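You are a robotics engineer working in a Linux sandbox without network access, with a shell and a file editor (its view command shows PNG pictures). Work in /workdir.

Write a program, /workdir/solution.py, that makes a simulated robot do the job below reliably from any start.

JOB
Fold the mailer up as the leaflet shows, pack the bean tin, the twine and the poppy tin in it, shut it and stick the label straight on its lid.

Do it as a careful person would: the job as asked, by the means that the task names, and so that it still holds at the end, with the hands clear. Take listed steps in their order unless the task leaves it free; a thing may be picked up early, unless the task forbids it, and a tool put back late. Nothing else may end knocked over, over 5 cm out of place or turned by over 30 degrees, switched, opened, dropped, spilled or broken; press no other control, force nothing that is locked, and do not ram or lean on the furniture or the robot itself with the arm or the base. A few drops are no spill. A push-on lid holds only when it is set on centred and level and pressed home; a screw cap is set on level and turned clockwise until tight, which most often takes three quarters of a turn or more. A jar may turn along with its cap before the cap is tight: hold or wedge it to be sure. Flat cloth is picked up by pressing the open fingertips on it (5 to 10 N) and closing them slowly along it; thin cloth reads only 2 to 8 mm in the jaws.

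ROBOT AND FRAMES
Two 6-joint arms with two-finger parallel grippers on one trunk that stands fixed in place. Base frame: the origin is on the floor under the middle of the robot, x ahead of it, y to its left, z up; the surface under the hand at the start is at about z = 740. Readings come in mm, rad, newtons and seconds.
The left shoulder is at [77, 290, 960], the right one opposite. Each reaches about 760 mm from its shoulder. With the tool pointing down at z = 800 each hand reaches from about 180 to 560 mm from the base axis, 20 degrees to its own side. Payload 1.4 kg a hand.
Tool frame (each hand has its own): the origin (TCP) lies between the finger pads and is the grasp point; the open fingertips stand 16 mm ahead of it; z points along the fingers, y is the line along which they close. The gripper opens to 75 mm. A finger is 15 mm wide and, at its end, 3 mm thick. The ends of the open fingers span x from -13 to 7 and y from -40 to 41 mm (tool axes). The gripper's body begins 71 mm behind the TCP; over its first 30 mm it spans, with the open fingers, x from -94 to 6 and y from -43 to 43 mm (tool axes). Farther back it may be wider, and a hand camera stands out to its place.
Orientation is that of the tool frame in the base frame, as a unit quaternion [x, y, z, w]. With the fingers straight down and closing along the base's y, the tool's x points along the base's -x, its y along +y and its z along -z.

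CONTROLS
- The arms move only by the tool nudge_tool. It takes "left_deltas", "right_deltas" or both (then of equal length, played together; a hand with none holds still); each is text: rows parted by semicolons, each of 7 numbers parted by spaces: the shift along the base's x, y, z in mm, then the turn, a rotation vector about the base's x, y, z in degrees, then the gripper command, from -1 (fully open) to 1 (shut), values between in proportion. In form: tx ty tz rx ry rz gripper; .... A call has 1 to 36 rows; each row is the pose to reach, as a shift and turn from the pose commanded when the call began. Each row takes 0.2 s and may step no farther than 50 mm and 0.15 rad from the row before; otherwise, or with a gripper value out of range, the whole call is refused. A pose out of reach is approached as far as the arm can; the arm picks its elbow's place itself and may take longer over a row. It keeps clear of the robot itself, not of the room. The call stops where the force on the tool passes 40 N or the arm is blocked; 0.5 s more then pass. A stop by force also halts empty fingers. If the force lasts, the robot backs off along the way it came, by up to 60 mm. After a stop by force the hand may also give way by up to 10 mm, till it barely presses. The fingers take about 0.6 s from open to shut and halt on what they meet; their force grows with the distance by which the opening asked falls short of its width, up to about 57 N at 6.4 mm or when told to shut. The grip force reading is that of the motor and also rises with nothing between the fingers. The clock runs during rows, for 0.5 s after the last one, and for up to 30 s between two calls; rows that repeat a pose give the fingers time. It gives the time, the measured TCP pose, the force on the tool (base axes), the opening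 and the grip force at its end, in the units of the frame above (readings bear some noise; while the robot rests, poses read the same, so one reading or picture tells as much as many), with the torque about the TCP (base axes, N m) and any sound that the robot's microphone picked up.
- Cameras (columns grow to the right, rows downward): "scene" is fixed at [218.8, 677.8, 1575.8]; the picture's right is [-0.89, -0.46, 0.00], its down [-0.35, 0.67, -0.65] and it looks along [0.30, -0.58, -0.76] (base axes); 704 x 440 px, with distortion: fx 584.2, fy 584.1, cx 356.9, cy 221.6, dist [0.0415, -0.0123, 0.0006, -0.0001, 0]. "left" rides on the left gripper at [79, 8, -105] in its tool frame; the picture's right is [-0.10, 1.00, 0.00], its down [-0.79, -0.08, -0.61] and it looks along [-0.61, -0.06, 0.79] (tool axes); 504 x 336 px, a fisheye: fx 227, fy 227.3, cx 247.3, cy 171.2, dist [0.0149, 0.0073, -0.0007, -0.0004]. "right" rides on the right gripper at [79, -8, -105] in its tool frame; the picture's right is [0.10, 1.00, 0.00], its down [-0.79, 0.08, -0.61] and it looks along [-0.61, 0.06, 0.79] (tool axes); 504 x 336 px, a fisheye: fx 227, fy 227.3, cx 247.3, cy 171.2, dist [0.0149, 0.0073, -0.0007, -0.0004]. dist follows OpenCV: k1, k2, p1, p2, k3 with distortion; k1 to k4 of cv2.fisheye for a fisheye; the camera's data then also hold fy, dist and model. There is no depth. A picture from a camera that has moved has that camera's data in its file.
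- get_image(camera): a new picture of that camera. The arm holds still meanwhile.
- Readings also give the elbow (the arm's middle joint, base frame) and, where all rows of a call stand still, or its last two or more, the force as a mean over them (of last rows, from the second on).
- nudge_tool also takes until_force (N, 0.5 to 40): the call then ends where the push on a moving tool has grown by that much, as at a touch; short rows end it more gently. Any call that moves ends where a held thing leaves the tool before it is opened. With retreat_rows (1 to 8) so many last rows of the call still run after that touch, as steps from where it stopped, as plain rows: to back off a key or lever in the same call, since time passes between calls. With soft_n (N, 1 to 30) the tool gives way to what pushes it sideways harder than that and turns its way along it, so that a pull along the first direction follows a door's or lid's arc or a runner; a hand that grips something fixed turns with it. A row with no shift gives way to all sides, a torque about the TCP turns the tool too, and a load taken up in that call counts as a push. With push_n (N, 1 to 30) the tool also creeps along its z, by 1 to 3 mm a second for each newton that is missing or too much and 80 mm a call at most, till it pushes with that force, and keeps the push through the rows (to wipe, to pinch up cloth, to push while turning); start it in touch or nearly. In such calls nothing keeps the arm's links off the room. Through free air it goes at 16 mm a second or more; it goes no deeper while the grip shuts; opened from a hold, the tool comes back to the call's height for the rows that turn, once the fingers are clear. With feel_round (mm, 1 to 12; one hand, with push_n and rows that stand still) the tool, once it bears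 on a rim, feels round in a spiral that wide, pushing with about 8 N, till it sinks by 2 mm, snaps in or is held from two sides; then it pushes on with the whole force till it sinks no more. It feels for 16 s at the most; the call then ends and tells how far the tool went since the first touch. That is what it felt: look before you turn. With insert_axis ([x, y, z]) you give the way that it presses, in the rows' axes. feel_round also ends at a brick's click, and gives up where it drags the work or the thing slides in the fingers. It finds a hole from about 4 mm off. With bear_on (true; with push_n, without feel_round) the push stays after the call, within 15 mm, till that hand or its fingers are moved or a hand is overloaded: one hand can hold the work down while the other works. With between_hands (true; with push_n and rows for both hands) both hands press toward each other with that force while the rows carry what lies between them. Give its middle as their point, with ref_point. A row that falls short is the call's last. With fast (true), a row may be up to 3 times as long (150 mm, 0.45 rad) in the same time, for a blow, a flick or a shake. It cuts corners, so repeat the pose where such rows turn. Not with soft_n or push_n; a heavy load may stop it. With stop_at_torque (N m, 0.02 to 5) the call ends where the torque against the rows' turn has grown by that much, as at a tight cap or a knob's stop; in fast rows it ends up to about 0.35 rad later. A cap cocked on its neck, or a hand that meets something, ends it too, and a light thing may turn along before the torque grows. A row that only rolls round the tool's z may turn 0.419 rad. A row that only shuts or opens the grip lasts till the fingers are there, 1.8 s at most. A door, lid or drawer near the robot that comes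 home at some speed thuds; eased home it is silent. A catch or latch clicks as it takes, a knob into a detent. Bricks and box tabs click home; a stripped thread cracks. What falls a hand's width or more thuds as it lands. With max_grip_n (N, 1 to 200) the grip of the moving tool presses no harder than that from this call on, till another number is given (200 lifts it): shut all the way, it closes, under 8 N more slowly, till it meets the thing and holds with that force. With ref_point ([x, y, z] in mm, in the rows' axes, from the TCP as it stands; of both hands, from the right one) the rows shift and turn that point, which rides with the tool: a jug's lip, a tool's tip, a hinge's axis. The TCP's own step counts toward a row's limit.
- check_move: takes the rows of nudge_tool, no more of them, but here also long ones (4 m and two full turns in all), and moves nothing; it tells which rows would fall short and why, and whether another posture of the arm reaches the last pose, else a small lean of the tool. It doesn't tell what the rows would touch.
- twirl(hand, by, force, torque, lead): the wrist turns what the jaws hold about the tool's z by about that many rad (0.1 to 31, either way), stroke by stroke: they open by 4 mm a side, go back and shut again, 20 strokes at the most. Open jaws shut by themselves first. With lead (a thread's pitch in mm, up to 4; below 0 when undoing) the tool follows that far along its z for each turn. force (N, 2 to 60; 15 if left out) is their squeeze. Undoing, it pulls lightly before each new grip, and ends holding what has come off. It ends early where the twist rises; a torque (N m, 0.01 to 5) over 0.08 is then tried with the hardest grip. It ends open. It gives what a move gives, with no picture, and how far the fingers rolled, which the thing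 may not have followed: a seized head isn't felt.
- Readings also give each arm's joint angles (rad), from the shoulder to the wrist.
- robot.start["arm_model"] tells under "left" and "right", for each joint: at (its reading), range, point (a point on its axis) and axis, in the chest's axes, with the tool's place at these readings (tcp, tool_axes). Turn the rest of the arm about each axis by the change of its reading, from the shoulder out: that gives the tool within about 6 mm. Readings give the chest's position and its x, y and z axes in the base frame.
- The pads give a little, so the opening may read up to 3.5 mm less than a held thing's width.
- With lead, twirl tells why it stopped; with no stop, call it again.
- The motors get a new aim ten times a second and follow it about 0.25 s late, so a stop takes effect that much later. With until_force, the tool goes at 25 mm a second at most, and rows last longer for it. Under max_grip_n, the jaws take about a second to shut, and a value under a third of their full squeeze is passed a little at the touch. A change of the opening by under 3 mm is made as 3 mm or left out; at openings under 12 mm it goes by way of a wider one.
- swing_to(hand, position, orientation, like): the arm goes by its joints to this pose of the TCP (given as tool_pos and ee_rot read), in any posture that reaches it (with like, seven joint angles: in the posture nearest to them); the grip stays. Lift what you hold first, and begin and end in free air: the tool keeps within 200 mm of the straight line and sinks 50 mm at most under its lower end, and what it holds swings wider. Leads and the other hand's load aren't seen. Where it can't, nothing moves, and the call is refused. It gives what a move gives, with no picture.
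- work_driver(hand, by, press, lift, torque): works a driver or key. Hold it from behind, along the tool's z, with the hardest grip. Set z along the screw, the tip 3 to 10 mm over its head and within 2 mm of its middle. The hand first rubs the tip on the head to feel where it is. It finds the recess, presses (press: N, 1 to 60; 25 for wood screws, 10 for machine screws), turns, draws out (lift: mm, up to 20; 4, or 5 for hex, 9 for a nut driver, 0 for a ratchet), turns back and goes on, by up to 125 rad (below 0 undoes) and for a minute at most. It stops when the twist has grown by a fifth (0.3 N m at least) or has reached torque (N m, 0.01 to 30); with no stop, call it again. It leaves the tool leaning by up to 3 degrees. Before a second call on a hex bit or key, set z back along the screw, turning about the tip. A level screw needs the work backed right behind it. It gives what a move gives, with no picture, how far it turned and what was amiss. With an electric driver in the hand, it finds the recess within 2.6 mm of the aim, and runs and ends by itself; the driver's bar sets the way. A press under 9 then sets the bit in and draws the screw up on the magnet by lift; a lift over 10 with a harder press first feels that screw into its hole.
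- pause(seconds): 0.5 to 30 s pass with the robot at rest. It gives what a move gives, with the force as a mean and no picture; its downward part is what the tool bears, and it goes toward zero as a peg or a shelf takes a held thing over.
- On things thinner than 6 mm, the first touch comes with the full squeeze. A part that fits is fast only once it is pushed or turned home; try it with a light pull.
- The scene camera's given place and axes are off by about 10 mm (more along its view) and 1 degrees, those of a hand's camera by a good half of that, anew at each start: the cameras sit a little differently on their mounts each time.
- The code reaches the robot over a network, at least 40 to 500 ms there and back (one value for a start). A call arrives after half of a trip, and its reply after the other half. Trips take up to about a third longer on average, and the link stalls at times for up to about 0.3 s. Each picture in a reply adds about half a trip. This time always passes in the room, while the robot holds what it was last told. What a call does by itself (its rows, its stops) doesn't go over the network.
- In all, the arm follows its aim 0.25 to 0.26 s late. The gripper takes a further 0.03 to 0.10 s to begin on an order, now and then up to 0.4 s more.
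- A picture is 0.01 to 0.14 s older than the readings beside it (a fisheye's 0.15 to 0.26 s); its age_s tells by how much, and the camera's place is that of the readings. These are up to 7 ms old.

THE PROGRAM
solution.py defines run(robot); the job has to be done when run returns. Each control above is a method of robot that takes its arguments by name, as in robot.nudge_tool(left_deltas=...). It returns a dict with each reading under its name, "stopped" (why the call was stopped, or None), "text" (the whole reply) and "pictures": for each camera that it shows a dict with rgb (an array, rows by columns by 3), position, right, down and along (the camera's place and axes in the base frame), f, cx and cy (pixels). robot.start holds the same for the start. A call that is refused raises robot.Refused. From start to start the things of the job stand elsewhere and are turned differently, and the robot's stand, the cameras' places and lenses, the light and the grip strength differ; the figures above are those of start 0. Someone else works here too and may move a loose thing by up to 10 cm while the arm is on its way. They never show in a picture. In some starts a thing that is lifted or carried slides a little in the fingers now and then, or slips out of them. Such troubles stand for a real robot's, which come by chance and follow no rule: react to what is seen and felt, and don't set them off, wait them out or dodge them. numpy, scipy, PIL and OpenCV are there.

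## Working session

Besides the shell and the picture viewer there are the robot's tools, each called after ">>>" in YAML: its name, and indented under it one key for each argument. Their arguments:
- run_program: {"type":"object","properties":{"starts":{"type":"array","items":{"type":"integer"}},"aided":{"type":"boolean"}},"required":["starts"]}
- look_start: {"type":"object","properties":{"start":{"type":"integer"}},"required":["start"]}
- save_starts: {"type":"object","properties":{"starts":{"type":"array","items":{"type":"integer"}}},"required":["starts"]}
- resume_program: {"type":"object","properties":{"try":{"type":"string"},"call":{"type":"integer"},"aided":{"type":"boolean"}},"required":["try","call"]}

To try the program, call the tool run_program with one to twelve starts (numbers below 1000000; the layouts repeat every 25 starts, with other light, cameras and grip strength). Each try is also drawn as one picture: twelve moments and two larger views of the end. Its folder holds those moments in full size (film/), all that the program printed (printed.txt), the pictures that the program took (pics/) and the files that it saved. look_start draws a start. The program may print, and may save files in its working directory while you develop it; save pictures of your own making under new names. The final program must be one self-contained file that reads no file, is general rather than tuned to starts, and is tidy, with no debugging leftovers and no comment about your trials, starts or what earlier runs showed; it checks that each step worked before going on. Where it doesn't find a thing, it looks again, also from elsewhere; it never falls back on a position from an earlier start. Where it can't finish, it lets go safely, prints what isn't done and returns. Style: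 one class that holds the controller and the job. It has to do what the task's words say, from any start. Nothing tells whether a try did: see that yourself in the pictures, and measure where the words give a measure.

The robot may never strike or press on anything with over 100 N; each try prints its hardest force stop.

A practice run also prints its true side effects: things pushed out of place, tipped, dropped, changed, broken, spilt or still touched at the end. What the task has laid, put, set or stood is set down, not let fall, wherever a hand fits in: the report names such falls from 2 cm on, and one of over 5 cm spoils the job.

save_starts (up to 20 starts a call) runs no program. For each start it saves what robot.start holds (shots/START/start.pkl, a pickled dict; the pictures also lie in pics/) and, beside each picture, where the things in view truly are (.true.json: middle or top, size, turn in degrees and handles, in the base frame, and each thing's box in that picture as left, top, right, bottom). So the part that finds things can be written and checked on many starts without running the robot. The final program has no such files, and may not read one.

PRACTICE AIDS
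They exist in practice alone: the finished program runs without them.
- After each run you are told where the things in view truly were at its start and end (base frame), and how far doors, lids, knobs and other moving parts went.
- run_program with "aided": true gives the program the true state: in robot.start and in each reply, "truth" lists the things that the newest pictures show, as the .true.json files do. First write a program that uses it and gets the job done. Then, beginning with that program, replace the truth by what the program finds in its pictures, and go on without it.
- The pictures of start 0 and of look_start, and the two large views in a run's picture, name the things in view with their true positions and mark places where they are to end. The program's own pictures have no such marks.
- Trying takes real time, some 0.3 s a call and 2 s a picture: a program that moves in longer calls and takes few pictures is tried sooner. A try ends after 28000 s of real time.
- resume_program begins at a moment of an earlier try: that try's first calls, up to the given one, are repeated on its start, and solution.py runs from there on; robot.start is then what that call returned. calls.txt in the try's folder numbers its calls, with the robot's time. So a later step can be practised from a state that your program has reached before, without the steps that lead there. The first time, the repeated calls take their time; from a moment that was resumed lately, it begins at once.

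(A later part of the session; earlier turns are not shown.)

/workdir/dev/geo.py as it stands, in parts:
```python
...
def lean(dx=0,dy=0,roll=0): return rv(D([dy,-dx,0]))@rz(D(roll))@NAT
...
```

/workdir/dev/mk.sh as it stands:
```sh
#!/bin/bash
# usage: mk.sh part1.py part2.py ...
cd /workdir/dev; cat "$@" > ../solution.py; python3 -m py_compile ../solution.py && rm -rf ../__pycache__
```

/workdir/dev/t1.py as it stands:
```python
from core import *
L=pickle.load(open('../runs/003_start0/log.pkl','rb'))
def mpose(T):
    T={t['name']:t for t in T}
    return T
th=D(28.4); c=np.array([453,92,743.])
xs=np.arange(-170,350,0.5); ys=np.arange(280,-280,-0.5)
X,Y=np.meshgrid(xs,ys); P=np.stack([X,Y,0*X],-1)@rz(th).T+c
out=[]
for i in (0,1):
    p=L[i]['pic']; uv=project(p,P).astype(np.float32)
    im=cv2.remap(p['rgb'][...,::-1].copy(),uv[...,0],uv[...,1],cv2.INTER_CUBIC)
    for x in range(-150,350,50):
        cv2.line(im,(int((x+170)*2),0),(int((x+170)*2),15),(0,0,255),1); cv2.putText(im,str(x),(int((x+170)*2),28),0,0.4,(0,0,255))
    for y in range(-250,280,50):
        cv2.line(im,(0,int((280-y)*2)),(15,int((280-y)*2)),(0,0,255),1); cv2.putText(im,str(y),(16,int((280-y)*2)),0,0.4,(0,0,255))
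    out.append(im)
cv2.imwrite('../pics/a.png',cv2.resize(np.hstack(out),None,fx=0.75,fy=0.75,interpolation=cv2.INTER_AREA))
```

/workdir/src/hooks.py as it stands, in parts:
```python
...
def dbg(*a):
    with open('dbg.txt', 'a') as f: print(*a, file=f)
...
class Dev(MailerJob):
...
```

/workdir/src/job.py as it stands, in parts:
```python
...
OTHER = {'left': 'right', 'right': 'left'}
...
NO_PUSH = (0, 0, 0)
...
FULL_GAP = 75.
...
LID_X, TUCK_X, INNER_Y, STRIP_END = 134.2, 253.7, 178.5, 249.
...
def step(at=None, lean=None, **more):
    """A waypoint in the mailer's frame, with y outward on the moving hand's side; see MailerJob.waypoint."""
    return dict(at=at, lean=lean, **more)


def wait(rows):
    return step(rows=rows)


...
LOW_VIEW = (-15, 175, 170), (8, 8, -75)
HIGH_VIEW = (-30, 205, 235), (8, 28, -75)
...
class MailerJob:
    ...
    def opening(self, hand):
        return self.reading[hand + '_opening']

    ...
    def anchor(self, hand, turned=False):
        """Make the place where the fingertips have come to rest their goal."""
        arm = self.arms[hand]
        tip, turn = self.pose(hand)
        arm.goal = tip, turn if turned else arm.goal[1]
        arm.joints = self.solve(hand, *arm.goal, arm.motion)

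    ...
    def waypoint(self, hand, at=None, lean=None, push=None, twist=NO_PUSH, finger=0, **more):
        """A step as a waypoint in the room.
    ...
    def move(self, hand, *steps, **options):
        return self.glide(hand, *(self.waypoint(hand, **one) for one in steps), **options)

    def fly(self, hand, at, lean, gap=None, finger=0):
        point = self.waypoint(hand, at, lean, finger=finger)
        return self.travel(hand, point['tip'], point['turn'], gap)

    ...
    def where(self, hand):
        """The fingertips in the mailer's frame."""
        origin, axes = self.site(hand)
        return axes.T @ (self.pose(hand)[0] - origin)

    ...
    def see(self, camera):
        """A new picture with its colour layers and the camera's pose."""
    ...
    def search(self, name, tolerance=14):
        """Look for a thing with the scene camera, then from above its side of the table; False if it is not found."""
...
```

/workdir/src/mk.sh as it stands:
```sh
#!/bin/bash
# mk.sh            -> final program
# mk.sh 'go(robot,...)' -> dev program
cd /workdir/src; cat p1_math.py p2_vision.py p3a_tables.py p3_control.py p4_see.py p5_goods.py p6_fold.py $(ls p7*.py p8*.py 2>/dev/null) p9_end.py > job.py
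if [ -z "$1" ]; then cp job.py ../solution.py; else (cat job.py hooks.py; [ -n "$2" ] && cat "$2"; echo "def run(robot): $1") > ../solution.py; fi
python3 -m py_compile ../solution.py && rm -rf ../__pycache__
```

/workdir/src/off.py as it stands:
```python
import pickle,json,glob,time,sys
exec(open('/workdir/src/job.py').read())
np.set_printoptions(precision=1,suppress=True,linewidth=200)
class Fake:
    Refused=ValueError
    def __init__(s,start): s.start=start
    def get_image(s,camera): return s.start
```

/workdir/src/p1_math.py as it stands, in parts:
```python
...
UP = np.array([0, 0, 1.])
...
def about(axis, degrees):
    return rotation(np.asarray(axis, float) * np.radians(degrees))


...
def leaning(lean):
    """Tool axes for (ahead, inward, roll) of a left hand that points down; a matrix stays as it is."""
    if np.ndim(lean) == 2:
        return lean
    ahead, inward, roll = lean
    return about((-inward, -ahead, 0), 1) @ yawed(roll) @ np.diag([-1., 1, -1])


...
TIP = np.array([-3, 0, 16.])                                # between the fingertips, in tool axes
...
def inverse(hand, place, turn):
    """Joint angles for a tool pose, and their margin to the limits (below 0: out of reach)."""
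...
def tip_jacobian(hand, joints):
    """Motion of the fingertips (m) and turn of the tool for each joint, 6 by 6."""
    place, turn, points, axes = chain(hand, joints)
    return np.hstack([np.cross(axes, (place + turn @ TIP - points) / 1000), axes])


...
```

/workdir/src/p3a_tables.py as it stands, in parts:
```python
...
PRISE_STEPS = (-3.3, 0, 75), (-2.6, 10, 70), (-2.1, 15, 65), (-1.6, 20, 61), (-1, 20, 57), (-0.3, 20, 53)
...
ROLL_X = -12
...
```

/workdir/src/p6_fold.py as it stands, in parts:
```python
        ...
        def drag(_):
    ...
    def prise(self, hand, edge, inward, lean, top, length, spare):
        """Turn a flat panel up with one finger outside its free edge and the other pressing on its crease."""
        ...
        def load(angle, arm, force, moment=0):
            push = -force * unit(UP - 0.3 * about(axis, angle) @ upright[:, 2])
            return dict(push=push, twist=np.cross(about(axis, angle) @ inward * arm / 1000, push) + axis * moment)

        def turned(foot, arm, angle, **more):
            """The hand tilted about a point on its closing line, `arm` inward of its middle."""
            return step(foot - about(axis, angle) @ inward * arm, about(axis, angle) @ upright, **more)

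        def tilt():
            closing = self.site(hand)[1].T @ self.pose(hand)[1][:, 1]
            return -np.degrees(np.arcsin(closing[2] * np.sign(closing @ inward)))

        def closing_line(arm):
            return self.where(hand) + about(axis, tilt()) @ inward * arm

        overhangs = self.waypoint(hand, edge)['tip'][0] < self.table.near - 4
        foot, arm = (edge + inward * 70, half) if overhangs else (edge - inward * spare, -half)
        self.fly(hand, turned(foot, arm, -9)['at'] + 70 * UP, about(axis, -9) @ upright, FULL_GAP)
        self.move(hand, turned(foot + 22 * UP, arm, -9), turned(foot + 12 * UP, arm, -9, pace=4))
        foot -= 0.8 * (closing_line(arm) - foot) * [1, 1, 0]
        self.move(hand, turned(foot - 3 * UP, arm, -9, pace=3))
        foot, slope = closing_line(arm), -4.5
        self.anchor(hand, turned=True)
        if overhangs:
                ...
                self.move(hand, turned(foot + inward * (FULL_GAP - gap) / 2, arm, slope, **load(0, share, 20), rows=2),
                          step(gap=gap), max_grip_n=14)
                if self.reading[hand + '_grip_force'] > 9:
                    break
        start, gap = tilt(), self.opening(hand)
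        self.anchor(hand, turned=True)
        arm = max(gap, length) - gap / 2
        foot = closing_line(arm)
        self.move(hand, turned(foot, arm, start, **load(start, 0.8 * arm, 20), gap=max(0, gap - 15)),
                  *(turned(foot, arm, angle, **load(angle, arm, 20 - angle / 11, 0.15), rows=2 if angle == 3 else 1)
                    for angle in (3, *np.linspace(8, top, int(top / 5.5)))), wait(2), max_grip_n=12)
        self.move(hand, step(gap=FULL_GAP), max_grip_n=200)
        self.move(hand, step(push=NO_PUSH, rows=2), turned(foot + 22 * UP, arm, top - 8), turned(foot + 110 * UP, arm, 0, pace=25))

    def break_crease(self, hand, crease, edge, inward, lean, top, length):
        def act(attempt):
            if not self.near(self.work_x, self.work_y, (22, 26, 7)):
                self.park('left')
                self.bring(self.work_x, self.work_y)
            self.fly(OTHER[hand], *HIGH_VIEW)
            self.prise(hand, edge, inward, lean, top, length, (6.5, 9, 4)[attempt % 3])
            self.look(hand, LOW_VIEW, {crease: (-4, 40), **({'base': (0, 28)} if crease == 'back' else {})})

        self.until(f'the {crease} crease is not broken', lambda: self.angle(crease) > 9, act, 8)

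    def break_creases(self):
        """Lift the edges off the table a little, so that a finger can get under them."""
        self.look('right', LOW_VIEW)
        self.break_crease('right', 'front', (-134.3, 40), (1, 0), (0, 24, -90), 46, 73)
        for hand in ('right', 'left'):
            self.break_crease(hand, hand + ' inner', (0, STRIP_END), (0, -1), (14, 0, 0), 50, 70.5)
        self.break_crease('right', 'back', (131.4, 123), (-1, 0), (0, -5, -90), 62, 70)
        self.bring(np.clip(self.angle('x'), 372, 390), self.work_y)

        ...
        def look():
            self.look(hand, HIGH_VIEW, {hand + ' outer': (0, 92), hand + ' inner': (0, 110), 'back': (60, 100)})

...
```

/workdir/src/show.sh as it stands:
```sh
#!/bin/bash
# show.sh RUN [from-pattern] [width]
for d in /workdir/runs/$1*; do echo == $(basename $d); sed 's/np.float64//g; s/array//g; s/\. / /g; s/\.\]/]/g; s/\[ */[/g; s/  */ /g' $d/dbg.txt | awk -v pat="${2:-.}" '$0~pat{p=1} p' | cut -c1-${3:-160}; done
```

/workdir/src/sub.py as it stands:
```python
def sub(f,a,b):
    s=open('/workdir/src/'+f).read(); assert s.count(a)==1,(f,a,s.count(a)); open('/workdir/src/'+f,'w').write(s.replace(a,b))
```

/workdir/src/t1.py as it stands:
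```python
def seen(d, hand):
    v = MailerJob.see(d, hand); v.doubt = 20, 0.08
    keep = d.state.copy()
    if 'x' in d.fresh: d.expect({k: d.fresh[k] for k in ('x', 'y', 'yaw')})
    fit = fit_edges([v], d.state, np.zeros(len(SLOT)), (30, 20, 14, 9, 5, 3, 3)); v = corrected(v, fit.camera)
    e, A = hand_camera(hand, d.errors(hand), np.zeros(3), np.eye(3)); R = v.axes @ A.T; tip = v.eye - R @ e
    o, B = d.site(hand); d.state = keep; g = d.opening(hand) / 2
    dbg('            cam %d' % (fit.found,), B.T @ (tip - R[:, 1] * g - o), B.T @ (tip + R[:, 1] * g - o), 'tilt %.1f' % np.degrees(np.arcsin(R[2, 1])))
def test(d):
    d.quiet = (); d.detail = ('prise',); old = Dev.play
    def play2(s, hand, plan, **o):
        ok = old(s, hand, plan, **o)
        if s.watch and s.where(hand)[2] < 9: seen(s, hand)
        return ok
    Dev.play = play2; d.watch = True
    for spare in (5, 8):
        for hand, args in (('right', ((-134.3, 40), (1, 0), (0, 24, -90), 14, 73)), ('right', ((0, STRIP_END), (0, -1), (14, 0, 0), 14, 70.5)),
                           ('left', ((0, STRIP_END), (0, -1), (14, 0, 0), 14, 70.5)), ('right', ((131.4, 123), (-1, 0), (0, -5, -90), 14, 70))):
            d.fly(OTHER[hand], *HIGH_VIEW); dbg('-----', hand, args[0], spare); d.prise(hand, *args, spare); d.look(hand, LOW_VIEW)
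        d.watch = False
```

```bash
cd /workdir/src; sed -n '/^def leaning/,/^def shoulder/p' p1_math.py; cat > /tmp/m.py <<'E'
exec(open('/workdir/src/off.py').read())
for x0,y0 in ((350,0),(372,0),(392,-60),(392,0)):
  for Y in (40,0,70):
    for inw in (0,8,16,24):
        out=[]
        for ang in (-9,0,25,46):
            axes=np.eye(3)*[1,-1,1]; axis=np.cross(UP,[1,0,0.]); L=about(axis,ang)@leaning((0,inw,-90))
            turn=axes@L*[1,-1,1]; at=np.array([-61.3,Y,0])-about(axis,ang)@np.array([36,0,0.]); tip=np.array([x0,y0,741.5])+axes@at
            j,m=inverse('right',tip-turn@TIP,turn); out.append('%.2f'%m)
            if ang==0: tq=tip_jacobian('right',j)[:,:3]@[0,0,-20]; J=j
        print(x0,y0,Y,inw,out,np.round(J,2).tolist())
E
python3 /tmp/m.py | awk 'NR<=12 || NR>12&&NR<=24 || NR>36'
```

```text
def leaning(lean):
    """Tool axes for (ahead, inward, roll) of a left hand that points down; a matrix stays as it is."""
    if np.ndim(lean) == 2:
        return lean
    ahead, inward, roll = lean
    return about((-inward, -ahead, 0), 1) @ yawed(roll) @ np.diag([-1., 1, -1])


# ---------------------------------------------------------------- arms

JOINT_LOW = np.array([-2.583, -1.536, 0.035, -1.536, 0.035, -2.059])
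JOINT_HIGH = np.array([3.019, 2.059, 3.054, 1.536, 3.107, 2.059])
JOINT_MIDDLE = np.array([0, 0.5, 1.5, 1, 1.57, 0])
STIFFNESS = np.array([80, 80, 80, 10, 10, 10.])             # N m / rad
FRICTION_LAG = np.array([9, 29, 20, 18, 17, 18]) * 1e-3     # by which a moving joint trails
FRICTION_BIAS = np.array([0, -4, -2, 0, 0, 0]) * 1e-3
LINK_MASSES = np.array([1.47, 0.98, 0.47, 0.40, 0.7])
UPPER_ARM, FOREARM, WRIST_LINK = 264., np.array([245, 0, 60.]), 74.
FLANGE_TO_TOOL = np.array([[0, 0, 1.], [0, 1, 0], [-1, 0, 0]])
WRIST_TO_TCP = np.array([44, 0, 166.4])
TIP = np.array([-3, 0, 16.])                                # between the fingertips, in tool axes
FULL_GAP = 75.
HAND_CORNERS = np.array([(x, y, z) for xs, half, zs in (((-10, 4), 41, (16,)), ((-94, 7), 60, (-62, -72)),
                                                        ((-94, 6), 43, (-101,)), ((71, 101), 21, (-99, -127)))
                         for x in xs for y in (-half, half) for z in zs], float)
TRUNK_FRONT, TRUNK_TOP = 176, 872

# An arm's errors: joint offsets, camera place and turn, sag, backlash by motion and by load,
# place and turn of the arm's foot, joint scales. These are their likely sizes.
ERROR_SIZES = np.r_[[.03] * 6, [4] * 3, [.01] * 3, [.005] * 3, .02, .05, .05, [.01] * 12,
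                    [5] * 3, [.012] * 3, [.01] * 6]


def shoulder(hand):
350 0 40 0 ['1.00', '0.97', '0.49', '-0.02'] [1.0, 0.63, 1.95, 0.56, 1.57, -0.57]
350 0 40 8 ['0.85', '0.96', '0.64', '0.11'] [0.96, 0.54, 2.09, 0.39, 1.49, -0.61]
350 0 40 16 ['0.71', '0.82', '0.78', '0.25'] [0.91, 0.47, 2.23, 0.22, 1.4, -0.64]
350 0 40 24 ['0.58', '0.70', '0.93', '0.38'] [0.86, 0.42, 2.36, 0.05, 1.3, -0.67]
350 0 0 0 ['1.03', '0.89', '0.42', '-0.16'] [1.06, 0.73, 1.76, 0.65, 1.57, -0.51]
350 0 0 8 ['1.02', '1.07', '0.58', '0.03'] [1.02, 0.63, 1.93, 0.46, 1.5, -0.54]
350 0 0 16 ['0.87', '0.97', '0.75', '0.21'] [0.98, 0.55, 2.08, 0.27, 1.42, -0.57]
350 0 0 24 ['0.73', '0.83', '0.93', '0.39'] [0.94, 0.49, 2.22, 0.08, 1.33, -0.59]
350 0 70 0 ['0.88', '0.98', '0.54', '0.04'] [0.95, 0.56, 2.07, 0.51, 1.57, -0.62]
350 0 70 8 ['0.74', '0.85', '0.66', '0.15'] [0.91, 0.48, 2.21, 0.35, 1.48, -0.66]
350 0 70 16 ['0.61', '0.72', '0.79', '0.26'] [0.85, 0.41, 2.33, 0.19, 1.39, -0.7]
350 0 70 24 ['0.49', '0.61', '0.92', '0.37'] [0.79, 0.36, 2.45, 0.03, 1.28, -0.74]
372 0 40 0 ['1.05', '0.94', '0.43', '-0.14'] [0.95, 0.67, 1.88, 0.59, 1.57, -0.62]
372 0 40 8 ['0.91', '1.03', '0.57', '0.01'] [0.91, 0.58, 2.03, 0.43, 1.49, -0.66]
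372 0 40 16 ['0.77', '0.89', '0.71', '0.15'] [0.86, 0.51, 2.16, 0.26, 1.39, -0.69]
372 0 40 24 ['0.65', '0.77', '0.86', '0.29'] [0.81, 0.45, 2.28, 0.09, 1.29, -0.72]
372 0 0 0 ['1.01', '0.86', '0.35', '-0.42'] [1.01, 0.76, 1.7, 0.68, 1.57, -0.56]
372 0 0 8 ['1.07', '1.04', '0.52', '-0.09'] [0.97, 0.67, 1.86, 0.5, 1.49, -0.59]
372 0 0 16 ['0.92', '1.04', '0.68', '0.10'] [0.93, 0.59, 2.02, 0.31, 1.41, -0.62]
372 0 0 24 ['0.78', '0.90', '0.85', '0.28'] [0.89, 0.53, 2.15, 0.13, 1.31, -0.64]
372 0 70 0 ['0.93', '1.00', '0.48', '-0.05'] [0.9, 0.6, 2.01, 0.54, 1.57, -0.67]
372 0 70 8 ['0.79', '0.92', '0.60', '0.06'] [0.85, 0.52, 2.14, 0.38, 1.48, -0.71]
372 0 70 16 ['0.67', '0.79', '0.72', '0.17'] [0.8, 0.45, 2.26, 0.23, 1.38, -0.75]
372 0 70 24 ['0.55', '0.68', '0.85', '0.29'] [0.73, 0.4, 2.37, 0.08, 1.26, -0.79]
392 0 40 0 ['1.09', '0.91', '0.37', '-0.28'] [0.91, 0.7, 1.82, 0.62, 1.57, -0.66]
392 0 40 8 ['0.96', '1.08', '0.51', '-0.10'] [0.87, 0.61, 1.96, 0.46, 1.48, -0.7]
392 0 40 16 ['0.83', '0.96', '0.65', '0.05'] [0.82, 0.54, 2.1, 0.3, 1.38, -0.74]
392 0 40 24 ['0.71', '0.84', '0.79', '0.20'] [0.76, 0.49, 2.22, 0.14, 1.27, -0.76]
392 0 0 0 ['0.99', '0.83', '0.28', '-0.44'] [0.97, 0.8, 1.64, 0.71, 1.57, -0.6]
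392 0 0 8 ['1.13', '1.01', '0.45', '-0.29'] [0.93, 0.7, 1.8, 0.53, 1.49, -0.63]
392 0 0 16 ['0.98', '1.10', '0.62', '-0.02'] [0.89, 0.62, 1.95, 0.35, 1.4, -0.66]
392 0 0 24 ['0.84', '0.97', '0.79', '0.18'] [0.84, 0.56, 2.09, 0.17, 1.3, -0.68]
392 0 70 0 ['0.98', '0.97', '0.42', '-0.16'] [0.86, 0.63, 1.94, 0.57, 1.57, -0.71]
392 0 70 8 ['0.85', '0.98', '0.54', '-0.03'] [0.81, 0.55, 2.07, 0.42, 1.47, -0.76]
392 0 70 16 ['0.73', '0.86', '0.66', '0.09'] [0.75, 0.49, 2.19, 0.27, 1.37, -0.8]
392 0 70 24 ['0.62', '0.75', '0.78', '0.20'] [0.69, 0.44, 2.3, 0.12, 1.25, -0.84]
```

```bash
cd /workdir/src; python3 - <<'E'
exec(open('/workdir/src/sub.py').read())
sub('p6_fold.py',"""**load(start, 0.8 * arm, 20), gap=max(0, gap - 15)),
                  *(turned(foot, arm, angle, **load(angle, arm, 20 - angle / 11, 0.15)""","""**load(start, self.share * arm, 17), gap=max(0, gap - 15)),
                  *(turned(foot, arm, angle, **load(angle, arm, 16 - angle / 25, self.moment)""")
sub('p6_fold.py',"wait(2), max_grip_n=12)","wait(2), max_grip_n=self.squeeze)")
s=open('/workdir/src/t1.py').read()
s=s[:s.index('def test')]+'''def test(d):
    d.quiet = (); d.detail = ('prise','one_by_one'); old = Dev.move; d.verbose = True
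    def one_by_one(s, hand, *steps, **o):
        if o.get('max_grip_n') != s.squeeze: return old(s, hand, *steps, **o)
        for k in steps:
            old(s, hand, k, **o)
            if s.where(hand)[2] < 9: seen(s, hand)
    Dev.move = one_by_one
    for lean, Y, spare, d.squeeze, d.share, d.moment in ((24, 40, 5, 12, 0.8, .15), (12, 70, 5, 12, 0.8, .15), (0, 70, 5, 12, 0.8, .15), (24, 40, 2, 12, 0.8, .15), (12, 70, 5, 12.1, 0.4, 0), (12, 70, 5, 17, 0.6, .1)):
        dbg('-----', lean, Y, spare, d.squeeze, d.share, d.moment); d.prise('right', (-134.3, Y), (1, 0), (0, lean, -90), 14, 73, spare); d.look('right', LOW_VIEW)
'''
open('/workdir/src/t1.py','w').write(s)
E
./mk.sh "go(robot,'087_start8/172',limit=900,extra=test)" t1.py
```

```text
(no output)
```

>>> resume_program:
  try: "087_start8"
  call: 172
  aided: true

```text
start 8: the program ran to its end; ended at 574 s after 136 calls; force stops 0; side effects: none; picture: runs/090_start8/film.png
truly, at the start (base frame, mm): mailer middle [355.0, 63.0, 741.0], turned -86.0 degrees; bean tin middle [266.0, -197.0, 748.0], turned 103.0 degrees; mailer inside top [359.0, 63.0, 743.0], turned -86.0 degrees; twine middle [453.0, -296.0, 749.0], turned 150.0 degrees; poppy tin middle [532.0, -178.0, 748.0], turned -14.0 degrees; label middle [370.0, 376.0, 815.0], turned -55.0 degrees; mailer front wall middle [257.0, 56.0, 741.0], turned to 0.0 degrees (shut 90.0, open 0.0); mailer left front ear middle [249.0, 178.0, 741.0], turned to -0.0 degrees (shut 90.0, open 0.0); mailer left outer wall middle [345.0, 197.0, 741.0], turned to 0.0 degrees (shut 90.0, open 0.0); mailer right front ear middle [267.0, -67.0, 741.0], turned to -0.0 degrees (shut 90.0, open 0.0); mailer left wall top middle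 [342.0, 237.0, 741.0], turned to 0.0 degrees (shut 90.0, open 0.0); mailer right outer wall middle [364.0, -72.0, 741.0], turned to -0.0 degrees (shut 90.0, open 0.0); mailer back wall middle [453.0, 70.0, 741.0], turned to -0.0 degrees (shut 90.0, open 0.0); mailer left inner wall middle [339.0, 276.0, 741.0], turned to 0.0 degrees (shut 90.0, open 0.0); mailer left back ear middle [442.0, 192.0, 741.0], turned to 0.0 degrees (shut 90.0, open 0.0); mailer right wall top middle [367.0, -112.0, 741.0], turned to 0.0 degrees (shut 90.0, open 0.0)
truly, at the end (base frame, mm): mailer middle [352.0, 9.0, 742.0], turned -91.0 degrees; bean tin middle [551.0, -357.0, 748.0], turned -1.0 degrees; mailer inside top [356.0, 9.0, 743.0], turned -91.0 degrees; twine middle [468.0, -356.0, 749.0], turned 75.0 degrees; poppy tin middle [551.0, -286.0, 748.0], turned 0.0 degrees; label middle [370.0, 376.0, 815.0], turned -55.0 degrees; mailer right wall top middle [350.0, -166.0, 742.0], turned to -0.0 degrees (shut 90.0, open 0.0); mailer right inner wall middle [349.0, -205.0, 742.0], turned to -0.0 degrees (shut 90.0, open 0.0); mailer right outer wall middle [350.0, -126.0, 742.0], turned to 0.0 degrees (shut 90.0, open 0.0); mailer right front ear middle [254.0, -112.0, 742.0], turned to 0.3 degrees (shut 90.0, open 0.0); mailer right back ear middle [447.0, -115.0, 742.0], turned to 0.1 degrees (shut 90.0, open 0.0); mailer left inner wall middle [356.0, 223.0, 742.0], turned to 0.0 degrees (shut 90.0, open 0.0); mailer left wall top middle [355.0, 184.0, 742.0], turned to -0.0 degrees (shut 90.0, open 0.0); mailer left outer wall middle [354.0, 144.0, 742.0], turned to 0.0 degrees (shut 90.0, open 0.0); mailer left front ear middle [258.0, 133.0, 742.0], turned to 0.0 degrees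 (shut 90.0, open 0.0); mailer front wall middle [255.0, 11.0, 742.0], turned to 0.4 degrees (shut 90.0, open 0.0)
truly, parts that move: mailer front wall turns from 90 (shut) to 0 (open) degrees: 0 at the start, 0 to 15.5 on the way, 0.4 at the end; mailer left front ear turns from 90 (shut) to 0 (open) degrees: -0 at the start, -0 to -0 on the way, 0 at the end; mailer left outer wall turns from 90 (shut) to 0 (open) degrees: 0 at the start, 0 to 0 on the way, 0 at the end; mailer right front ear turns from 90 (shut) to 0 (open) degrees: -0 at the start, -0 to 0.3 on the way, 0.3 at the end; mailer left wall top turns from 90 (shut) to 0 (open) degrees: 0 at the start, 0 to 0 on the way, -0 at the end; mailer right outer wall turns from 90 (shut) to 0 (open) degrees: -0 at the start, -0 to 0.1 on the way, 0 at the end; mailer back wall turns from 90 (shut) to 0 (open) degrees: -0 at the start, -0.2 to -0 on the way, -0.2 at the end; mailer left inner wall turns from 90 (shut) to 0 (open) degrees: 0 at the start, 0 to 0 on the way, 0 at the end
```

```bash
cd /workdir; src/show.sh 090 . 120 | grep -v -E ' (6[0-9]|7[0-9]|11[0-9])\] err| op 7[45] ' | sed 's/ F \[[^]]*\]//; s/one_by_one/lift/' | head -150
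```

```text
== 090_start8
----- 24 40 5 12 0.8 0.15
178 lift r [-107 45 2] err [-3 3 -3] op 72 
179 lift r [-105 45 2] err [-4 3 -3] op 65 
180 lift r [-105 45 2] err [-5 3 -3] op 63 
181 lift r [-105 45 3] err [-1 -0 1] op 62 
 cam 106 [-72.6 41.7 3.9] [-134.1 41.9 2.4] tilt -1.5
183 lift r [-103 45 5] err [2 -1 -1] op 49 x=369
 cam 105 [-74.9 42.4 1.5] [-124.2 42.2 3.7] tilt 2.5
185 lift r [-101 45 7] err [3 -1 -2] op 49 
 cam 100 [-72.8 41.7 4.6] [-121.4 41.6 11.3] tilt 7.9
187 lift r [-101 44 10] err [3 -1 -3] op 49 
188 lift r [-101 44 10] err [3 -1 -3] op 49 
194 LOOK r 647 0.97 | off: | 
----- 12 70 5 12 0.8 0.15
200 lift r [-106 74 1] err [-5 1 -2] op 72 
201 lift r [-104 75 0] err [-6 1 -2] op 66 x=367
202 lift r [-105 74 0] err [-8 1 -2] op 66 
203 lift r [-106 74 1] err [-1 -0 0] op 64 
 cam 93 [-69.4 73.9 3.8] [-133.7 74.6 1.8] tilt -1.8
205 lift r [-107 74 4] err [-2 -0 1] op 62 front=5
 cam 84 [-71.1 73.5 0.8] [-132.5 74.4 3.4] tilt 2.4
207 lift r [-106 74 6] err [-1 -1 -1] op 60 front=0
 cam 97 [-72.1 73.8 3.8] [-131.2 74.8 12.6] tilt 8.5
209 lift r [-101 73 8] err [2 -1 -3] op 50 
 cam 94 [-72.2 73.8 4.2] [-121 74.3 16.5] tilt 14.1
211 lift r [-102 74 8] err [2 -1 -3] op 50 
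 cam 94 [-72.3 73.7 4 ] [-121 74.4 16.4] tilt 14.2
218 LOOK r 650 0.97 | off: | 
----- 0 70 5 12 0.8 0.15
224 lift r [-105 72 -1] err [-3 0 -2] op 72 x=365
225 lift r [-104 72 -2] err [-5 -0 -2] op 66 
226 lift r [-104 72 -2] err [-7 -0 -2] op 66 
227 lift r [-104 72 -1] err [-0 0 0] op 66 
 cam 93 [-69 73.7 0 ] [-134.9 74.1 -2.9] tilt -2.5
229 lift r [-104 72 2] err [-0 0 0] op 65 front=5
 cam 81 [-67.3 73.6 -1.7] [-132.6 74.4 0.8] tilt 2.2
231 lift r [-103 72 5] err [0 0 -0] op 65 front=10
 cam 63 [-67.4 73.5 -2.2] [-132.2 74.5 6.2] tilt 7.4
233 lift r [-102 72 9] err [0 0 -0] op 65 front=15
234 lift r [-102 72 9] err [0 0 0] op 65 
240 LOOK r 654 0.97 | off: | 
----- 24 40 2 12 0.8 0.15
246 lift r [-102 44 2] err [-2 2 -3] op 73 
247 lift r [-101 44 2] err [-4 2 -3] op 69 x=363
248 lift r [-101 44 3] err [-0 -0 1] op 68 
 cam 104 [-65.7 41.4 3.8] [-134 41.7 2.6] tilt -1.0
250 lift r [-101 44 5] err [-0 0 -0] op 68 front=4
 cam 101 [-66.6 39.7 -1.5] [-134.8 39.6 1.2] tilt 2.2
252 lift r [-100 44 8] err [0 0 -0] op 68 front=9
 cam 85 [-68 41.9 -5.8] [-135.8 41.5 1.8] tilt 6.4
254 lift r [-99 43 12] err [1 -1 -1] op 68 front=14
255 lift r [-99 44 12] err [1 -1 -0] op 68 
261 LOOK r 652 0.97 | off: | 
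----- 12 70 5 12.1 0.4 0
267 lift r [-106 75 1] err [-3 1 -2] op 72 
268 lift r [-105 75 0] err [-5 1 -2] op 66 
269 lift r [-104 75 0] err [-6 1 -2] op 66 
270 lift r [-105 75 1] err [-1 0 1] op 63 
 cam 92 [-71.2 74.9 3.8] [-134.1 75.7 2 ] tilt -1.6
272 lift r [-105 75 4] err [-1 0 1] op 62 front=5
 cam 84 [-70.9 74.4 0.5] [-132.7 75.4 3.3] tilt 2.5
274 lift r [-105 74 7] err [-1 -0 0] op 62 front=9
 cam 79 [-70.1 73.9 -2.7] [-131.6 75 4.4] tilt 6.6
276 lift r [-102 73 9] err [1 -1 -2] op 53 front=0 x=361
 cam 98 [-72.2 74.9 4.4] [-123.6 75.4 17.4] tilt 14.1
278 lift r [-100 73 8] err [3 -1 -3] op 50 yaw=0
 cam 95 [-72.4 75 4.6] [-120.9 75.7 16.8] tilt 14.1
285 LOOK r 648 0.96 | off: | 
----- 12 70 5 17 0.6 0.1
291 lift r [-106 75 -1] err [-6 5 2] op 71 
292 lift r [-106 76 -2] err [-8 5 1] op 71 
293 lift r [-107 75 0] err [-1 -0 2] op 69 x=359 y=11
 cam 99 [-69.1 76 4.1] [-137.8 77.1 1.4] tilt -2.3
295 lift r [-103 75 3] err [3 -1 1] op 59 
 cam 94 [-69.2 75.9 4.2] [-128.3 76.4 6.6] tilt 2.3
297 lift r [-101 75 5] err [4 -1 0] op 56 x=357
 cam 96 [-69.2 75.8 4.4] [-124.6 76.1 11.3] tilt 7.1
299 lift r [-100 74 8] err [5 -2 -1] op 56 
 cam 98 [-68.8 75.7 4.6] [-123.2 75.9 17.3] tilt 13.2
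301 lift r [-100 75 8] err [5 -1 -0] op 56 
 cam 95 [-68.9 75.7 4.6] [-123.2 76.2 17.5] tilt 13.4
308 LOOK r 652 0.97 | off: | 
END 308 real 207
```

```bash
cd /workdir/src
python3 - <<'E'
s=open('/workdir/src/p6_fold.py').read()
a=s.index("        overhangs = self.waypoint(hand, edge)")
b=s.index("    def break_crease(self")
s=s[:a]+'''        def grip():
            """Stand on the outer finger, tilt till the inner one bears too, and close till the edge is caught."""
            arm, slope = -self.opening(hand) / 2, -4.5
            foot = closing_line(arm)
            self.anchor(hand, turned=True)
            self.move(hand, turned(foot, arm, -6, **load(0, -30, 14), rows=4),
                      turned(foot, -half, slope, **load(0, -15, 20), gap=FULL_GAP, rows=4))
            for aim, bearing, gap in PRISE_STEPS:
                slope += np.clip(aim - tilt(), 0.2, 1.5)
                self.move(hand, turned(foot + inward * (FULL_GAP - gap) / 2, -half, slope, **load(0, bearing, 20), rows=2),
                          step(gap=gap), max_grip_n=14)
                if self.reading[hand + '_grip_force'] > 9:
                    return

        overhangs = self.waypoint(hand, edge)['tip'][0] < self.table.near - 4
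        foot, arm = (edge + inward * 70, half) if overhangs else (edge - inward * spare, -half)
        self.fly(hand, turned(foot, arm, -9)['at'] + 70 * UP, about(axis, -9) @ upright, FULL_GAP)
        self.move(hand, turned(foot + 22 * UP, arm, -9), turned(foot + 12 * UP, arm, -9, pace=4))
        foot -= 0.8 * (closing_line(arm) - foot) * [1, 1, 0]
        self.move(hand, turned(foot - 3 * UP, arm, -9, pace=3))
        if overhangs:
            self.anchor(hand, turned=True)
            self.move(hand, step(**load(0, half, 18), rows=2), step(gap=52, rows=2), max_grip_n=14)
        else:
            grip()
            if self.opening(hand) < length - 6:
                grip()
        start, gap = tilt(), self.opening(hand)
        self.anchor(hand, turned=True)
        arm = max(gap, length) - gap / 2
        foot = closing_line(arm)
        self.move(hand, turned(foot, arm, start, **load(start, 0.7 * arm, 17), gap=max(0, gap - 15), rows=3),
                  *(turned(foot, arm, angle, **load(angle, arm, 17 - angle / 20, 0.15), rows=2 if angle == 3 else 1)
                    for angle in (3, *np.linspace(8, top, int(top / 5.5)))), wait(2), max_grip_n=12)
        self.move(hand, step(gap=FULL_GAP), max_grip_n=200)
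        self.move(hand, step(push=NO_PUSH, rows=2), turned(foot + 22 * UP, arm, top - 8), turned(foot + 110 * UP, arm, 0, pace=25))

'''+s[b:]
s=s.replace("(6.5, 9, 4)[attempt % 3]","(5, 8, 3)[attempt % 3]").replace("(-134.3, 40), (1, 0), (0, 24, -90), 46, 73)","(-134.3, 70), (1, 0), (0, 10, -90), 45, 73)")
open('/workdir/src/p6_fold.py','w').write(s)
s=open('/workdir/src/t1.py').read()
s=s[:s.index('def test')]+'''def test(d):
    d.quiet = (); d.detail = ('prise','grip')
    for spare, top in ((5, 14), (9, 14), (3, 14), (5, None)):
        for hand, (e, i, l, t, n) in (('right', ((-134.3, 70), (1, 0), (0, 10, -90), 45, 73)), ('right', ((0, STRIP_END), (0, -1), (14, 0, 0), 50, 70.5)),
                           ('left', ((0, STRIP_END), (0, -1), (14, 0, 0), 50, 70.5)), ('right', ((131.4, 123), (-1, 0), (0, -5, -90), 62, 70))):
            d.fly(OTHER[hand], *HIGH_VIEW); dbg('-----', hand, e, spare); d.prise(hand, e, i, l, top or t, n, spare); d.look(hand, LOW_VIEW, None if top else {'front': (0, 30), hand + ' inner': (0, 30)})
'''
open('/workdir/src/t1.py','w').write(s)
E
./mk.sh "go(robot,'087_start8/172',limit=900,extra=test)" t1.py
```

```text
(no output)
```

>>> resume_program:
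  try: "087_start8"
  call: 172
  aided: true

```text
start 8: the program ran to its end; ended at 939 s after 280 calls; force stops 0; side effects: none; picture: runs/091_start8/film.png
truly, at the start (base frame, mm): mailer middle [355.0, 63.0, 741.0], turned -86.0 degrees; bean tin middle [266.0, -197.0, 748.0], turned 103.0 degrees; mailer inside top [359.0, 63.0, 743.0], turned -86.0 degrees; twine middle [453.0, -296.0, 749.0], turned 150.0 degrees; poppy tin middle [532.0, -178.0, 748.0], turned -14.0 degrees; label middle [370.0, 376.0, 815.0], turned -55.0 degrees; mailer front wall middle [257.0, 56.0, 741.0], turned to 0.0 degrees (shut 90.0, open 0.0); mailer left front ear middle [249.0, 178.0, 741.0], turned to -0.0 degrees (shut 90.0, open 0.0); mailer left outer wall middle [345.0, 197.0, 741.0], turned to 0.0 degrees (shut 90.0, open 0.0); mailer right front ear middle [267.0, -67.0, 741.0], turned to -0.0 degrees (shut 90.0, open 0.0); mailer left wall top middle [342.0, 237.0, 741.0], turned to 0.0 degrees (shut 90.0, open 0.0); mailer right outer wall middle [364.0, -72.0, 741.0], turned to -0.0 degrees (shut 90.0, open 0.0); mailer back wall middle [453.0, 70.0, 741.0], turned to -0.0 degrees (shut 90.0, open 0.0); mailer left inner wall middle [339.0, 276.0, 741.0], turned to 0.0 degrees (shut 90.0, open 0.0); mailer left back ear middle [442.0, 192.0, 741.0], turned to 0.0 degrees (shut 90.0, open 0.0); mailer right wall top middle [367.0, -112.0, 741.0], turned to 0.0 degrees (shut 90.0, open 0.0)
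truly, at the end (base frame, mm): mailer middle [360.0, 14.0, 758.0], turned -90.0 degrees; bean tin middle [551.0, -357.0, 748.0], turned -1.0 degrees; mailer inside top [364.0, 14.0, 759.0], turned -90.0 degrees; twine middle [468.0, -356.0, 749.0], turned 75.0 degrees; poppy tin middle [551.0, -286.0, 748.0], turned 0.0 degrees; label middle [370.0, 376.0, 815.0], turned -55.0 degrees; mailer right front ear middle [271.0, -109.0, 795.0], turned to 1.1 degrees (shut 90.0, open 0.0); mailer right inner wall middle [363.0, -197.0, 772.0], turned to 23.5 degrees (shut 90.0, open 0.0); mailer right wall top middle [359.0, -161.0, 758.0], turned to 0.1 degrees (shut 90.0, open 0.0); mailer right outer wall middle [360.0, -121.0, 758.0], turned to -0.0 degrees (shut 90.0, open 0.0); mailer left front ear middle [271.0, 136.0, 794.0], turned to 0.4 degrees (shut 90.0, open 0.0); mailer left inner wall middle [363.0, 225.0, 771.0], turned to 21.8 degrees (shut 90.0, open 0.0); mailer right back ear middle [454.0, -109.0, 743.0], turned to 1.9 degrees (shut 90.0, open 0.0); mailer front wall middle [270.0, 14.0, 795.0], turned to 18.2 degrees (shut 90.0, open 0.0); mailer left wall top middle [360.0, 189.0, 758.0], turned to -1.5 degrees (shut 90.0, open 0.0); mailer left outer wall middle [360.0, 149.0, 758.0], turned to 0.2 degrees (shut 90.0, open 0.0)
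truly, parts that move: mailer front wall turns from 90 (shut) to 0 (open) degrees: 0 at the start, 0 to 46.6 on the way, 18.2 at the end; mailer left front ear turns from 90 (shut) to 0 (open) degrees: -0 at the start, -0 to 0.4 on the way, 0.4 at the end; mailer left outer wall turns from 90 (shut) to 0 (open) degrees: 0 at the start, 0 to 0.2 on the way, 0.2 at the end; mailer right front ear turns from 90 (shut) to 0 (open) degrees: -0 at the start, -0 to 1.3 on the way, 1.1 at the end; mailer left wall top turns from 90 (shut) to 0 (open) degrees: 0 at the start, -1.9 to 0.2 on the way, -1.5 at the end; mailer right outer wall turns from 90 (shut) to 0 (open) degrees: -0 at the start, -0 to 0.8 on the way, -0 at the end; mailer back wall turns from 90 (shut) to 0 (open) degrees: -0 at the start, -0.5 to 59.1 on the way, 16.3 at the end; mailer left inner wall turns from 90 (shut) to 0 (open) degrees: 0 at the start, 0 to 51.6 on the way, 21.8 at the end
```

```bash
cd /workdir; cat > src/pr.py <<'E'
import re,sys,glob
for f in sorted(glob.glob('/workdir/runs/%s*/dbg.txt'%sys.argv[1])):
    out=''
    for l in open(f):
        if l.startswith('-----'): out+='\n'+l.strip()[6:]+': '
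        elif ' grip ' in l: out+=re.search(r'op (\d+)',l)[1]+' '
        elif ' prise ' in l and 'tilt' in l and abs(float(re.search(r'tilt (\S+)',l)[1]))>11: out+='| '+l[l.index('op '):].strip()[:70].replace('tilt','t')+' ' if 'op 7' not in l or '=' in l else ''
        elif '>>' in l: out+=' STOP'+l[25:75]
        elif 'Error' in l: out+=l
    print(f,re.sub(r'F \[[^]]*\] ','',out))
E
python3 src/pr.py 091
```

```text
/workdir/runs/091_start8/dbg.txt 
right (-134.3, 70) 5: 74 74 71 65 64 74 74 71 70 | op 70 t 13.6 gf 11 front=15 | op 74 t 14.7 gf 0 front=0 
right (0, 249.0) 5: 75 74 70 68 | op 65 t -14.1 gf 8 Rinner=16 | op 74 t -15.6 gf 0 Rinner=0 
left (0, 249.0) 5: 75 74 72 66 | op 62 t 14.0 gf 12 Linner=16 | op 74 t 15.6 gf 0 Linner=0 
right (131.4, 123) 5: 74 74 69 66 66 65  STOPw 10 (right hand): the held thing left the tool; t| op 50 t -14.9 gf 0 Rbe=2 x=376 
right (-134.3, 70) 9: 74 74 72 65 62 61 74 74 72 70 | op 70 t 13.6 gf 8 front=15 | op 74 t 14.7 gf 0 front=0 
right (0, 249.0) 9: 75 74 69 67 64 75 74 71 70 | op 67 t -14.0 gf 10 Rinner=17 | op 74 t -15.6 gf 0 Rinner=1 
left (0, 249.0) 9: 75 74 72 65 63 62 74 74 72 | op 68 t 14.1 gf 10 Linner=17 | op 74 t 15.1 gf 0 Linner=2 
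right (131.4, 123) 9: 74 74 72 66 63 75 75 71 | op 71 t -13.6 gf 8 Rbe=14 back=12 | op 75 t -14.5 gf 0 Rbe=0 back=0 
right (-134.3, 70) 3: 75 75 69 66 74 74 71 70 | op 68 t 13.6 gf 15 front=16 | op 74 t 15.0 gf 0 front=0 
right (0, 249.0) 3: 75 74 70 70 | op 69 t -14.0 gf 8 Rinner=17 | op 74 t -14.8 gf 0 Rinner=2 
left (0, 249.0) 3: 75 74 72 67 | op 66 t 13.8 gf 8 Linner=16 | op 74 t 15.2 gf 0 Linner=1 
right (131.4, 123) 3: 74 74 71 68 | op 65 t -14.5 gf 16 Rbe=12 back=12 | op 75 t -15.7 gf 0 Rbe=1 back=0 
right (-134.3, 70) 5: 74 74 72 67 64 75 75 71 70 | op 68 t 44.6 gf 10 front=47 | op 74 t 45.4 gf 0 front=18 
right (0, 249.0) 5: 75 75 72 69 | op 66 t -50.6 gf 11 Rinner=54 x=364 | op 74 t -51.2 gf 0 Rinner=24 
left (0, 249.0) 5: 74 74 72 66 66 | op 64 t 49.4 gf 9 Linner=52 x=362 | op 74 t 50.2 gf 0 Linner=22 Ltop=-2 
right (131.4, 123) 5: 74 74 71 67 | op 65 t -62.8 gf 13 Rbe=13 back=59 | op 74 t -63.8 gf 0 Rbe=2 back=15 lid=-2 
```

```bash
cd /workdir/src
python3 - <<'E'
exec(open('/workdir/src/sub.py').read())
sub('p6_fold.py',"< length - 6:","< length - 3.5:")
E
cat > t1.py <<'E'
def test(d):
    d.detail = ('test',); h = 'right'; d.clicks = 0
    d.move(h, step((ROLL_X, 95.5, 32), (20, 3, 0), push=(0, 0, -2), rows=3), step(gap=0, rows=3), max_grip_n=14)
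    d.move(h, step((ROLL_X, 96, 34), (20, 13, 0), push=NO_PUSH, rows=6), wait(2), max_grip_n=35)
    dbg('straighten with the hard grip')
    for lean in (6, 0, -5, -10):
        if not d.clicks: d.move(h, step((ROLL_X, 95.5, 31), (20, lean, 0), push=(0, 0, -8), rows=4), wait(2), max_grip_n=30)
    dbg('clicks', d.clicks)
    d.move(h, step(push=NO_PUSH, rows=2), step(gap=30, rows=3), max_grip_n=200)
    d.move(h, step((ROLL_X - 10, 95.5, 120), (20, 0, 0), pace=20))
    d.fly(h, *HIGH_VIEW); d.see(h)
E
./mk.sh "go(robot,'087_start2/403',limit=900,extra=test)" t1.py
```

```text
(no output)
```

>>> resume_program:
  try: "087_start2"
  call: 403
  aided: true

```text
start 2: the program ran to its end; ended at 792 s after 9 calls; force stops 0; side effects: seed box front is still touched; picture: runs/092_start2/film.png
truly, at the start (base frame, mm): mailer middle [334.0, -46.0, 741.0], turned -71.0 degrees; bean tin middle [267.0, -289.0, 748.0], turned 60.0 degrees; mailer inside top [338.0, -44.0, 743.0], turned -71.0 degrees; twine middle [568.0, -186.0, 749.0], turned 54.0 degrees; poppy tin middle [524.0, -330.0, 748.0], turned 11.0 degrees; label middle [456.0, 367.0, 815.0], turned -88.0 degrees; mailer left outer wall middle [289.0, 82.0, 741.0], turned to 0.0 degrees (shut 90.0, open 0.0); mailer left front ear middle [202.0, 38.0, 741.0], turned to -0.0 degrees (shut 90.0, open 0.0); mailer left wall top middle [276.0, 119.0, 741.0], turned to 0.0 degrees (shut 90.0, open 0.0); mailer left inner wall middle [263.0, 156.0, 741.0], turned to 0.0 degrees (shut 90.0, open 0.0); mailer left back ear middle [384.0, 102.0, 741.0], turned to 0.0 degrees (shut 90.0, open 0.0); mailer front wall middle [242.0, -78.0, 741.0], turned to 0.0 degrees (shut 90.0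, open 0.0); mailer back wall middle [427.0, -13.0, 741.0], turned to -0.0 degrees (shut 90.0, open 0.0); mailer right front ear middle [284.0, -193.0, 741.0], turned to -0.0 degrees (shut 90.0, open 0.0); mailer right wall top middle [392.0, -211.0, 741.0], turned to 0.0 degrees (shut 90.0, open 0.0); mailer right inner wall middle [405.0, -248.0, 741.0], turned to 0.0 degrees (shut 90.0, open 0.0)
truly, at the end (base frame, mm): mailer middle [371.0, -15.0, 742.0], turned -93.0 degrees; bean tin middle [443.0, -345.0, 748.0], turned -1.0 degrees; mailer inside top [375.0, -15.0, 743.0], turned -93.0 degrees; twine middle [532.0, -249.0, 749.0], turned 39.0 degrees; poppy tin middle [524.0, -330.0, 748.0], turned 11.0 degrees; label middle [456.0, 367.0, 815.0], turned -88.0 degrees; mailer left front ear middle [343.0, 82.0, 776.0], turned to 89.4 degrees (shut 90.0, open 0.0); mailer front wall middle [311.0, -12.0, 778.0], turned to 91.0 degrees (shut 90.0, open 0.0); mailer left back ear middle [411.0, 80.0, 778.0], turned to 86.1 degrees (shut 90.0, open 0.0); mailer left outer wall middle [378.0, 120.0, 742.0], turned to 0.3 degrees (shut 90.0, open 0.0); mailer left wall top middle [380.0, 160.0, 742.0], turned to -1.4 degrees (shut 90.0, open 0.0); mailer back wall middle [434.0, -18.0, 778.0], turned to 88.0 degrees (shut 90.0, open 0.0); mailer left lid wing middle [442.0, 96.0, 875.0], turned to -0.0 degrees (shut 90.0, open 0.0); mailer lid middle [437.0, -18.0, 874.0], turned to 0.9 degrees (shut 90.0, open 0.0); mailer right front ear middle [334.0, -108.0, 776.0], turned to 89.6 degrees (shut 90.0, open 0.0); mailer right inner wall middle [367.0, -106.0, 780.0], turned to 100.8 degrees (shut 90.0, open 0.0)
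truly, parts that move: mailer left outer wall turns from 90 (shut) to 0 (open) degrees: 0 at the start, -1.1 to 0.4 on the way, 0.3 at the end; mailer left front ear turns from 90 (shut) to 0 (open) degrees: -0 at the start, -0 to 157.6 on the way, 89.4 at the end; mailer left wall top turns from 90 (shut) to 0 (open) degrees: 0 at the start, -5.3 to 0.3 on the way, -1.4 at the end; mailer left inner wall turns from 90 (shut) to 0 (open) degrees: 0 at the start, 0 to 52.3 on the way, 13 at the end; mailer left back ear turns from 90 (shut) to 0 (open) degrees: 0 at the start, -19.1 to 157.1 on the way, 86.1 at the end; mailer front wall turns from 90 (shut) to 0 (open) degrees: 0 at the start, 0 to 126.6 on the way, 91 at the end; mailer back wall turns from 90 (shut) to 0 (open) degrees: -0 at the start, -0 to 152.4 on the way, 88 at the end; mailer right front ear turns from 90 (shut) to 0 (open) degrees: -0 at the start, -0 to 157.6 on the way, 89.6 at the end
```

```bash
cd /workdir; src/show.sh 092 . 170
```

```text
== 092_start2
404 test r [-11 89 31] err [1 -6 -1] op 15 Rinner=98 Router=89 Rtop=74 Rbe=90 back=84
405 test r [-14 100 31] err [-2 4 -3] op 14 Rinner=116 Rtop=59 y=-12
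straighten with the hard grip
406 test r [-9 102 31] err [3 6 -0] op 9 F [-2 4 10] Rinner=110 Rtop=70
407 test r [-9 103 30] err [3 8 -1] op 9 F [-4 8 10] Rinner=106 Rtop=74
 >> 408 ['heard: click, click']
408 test r [-10 103 30] err [2 8 -1] op 11 F [-7 13 9] Rinner=101 Rtop=80
clicks 2
409 test r [-14 95 31] err [-2 -0 -0] op 30 back=88
410 test r [-20 91 125] err [2 -4 5] op 30 
411 test r [-28 204 239] err [2 -1 4] op 30 
END 412 real 39
```

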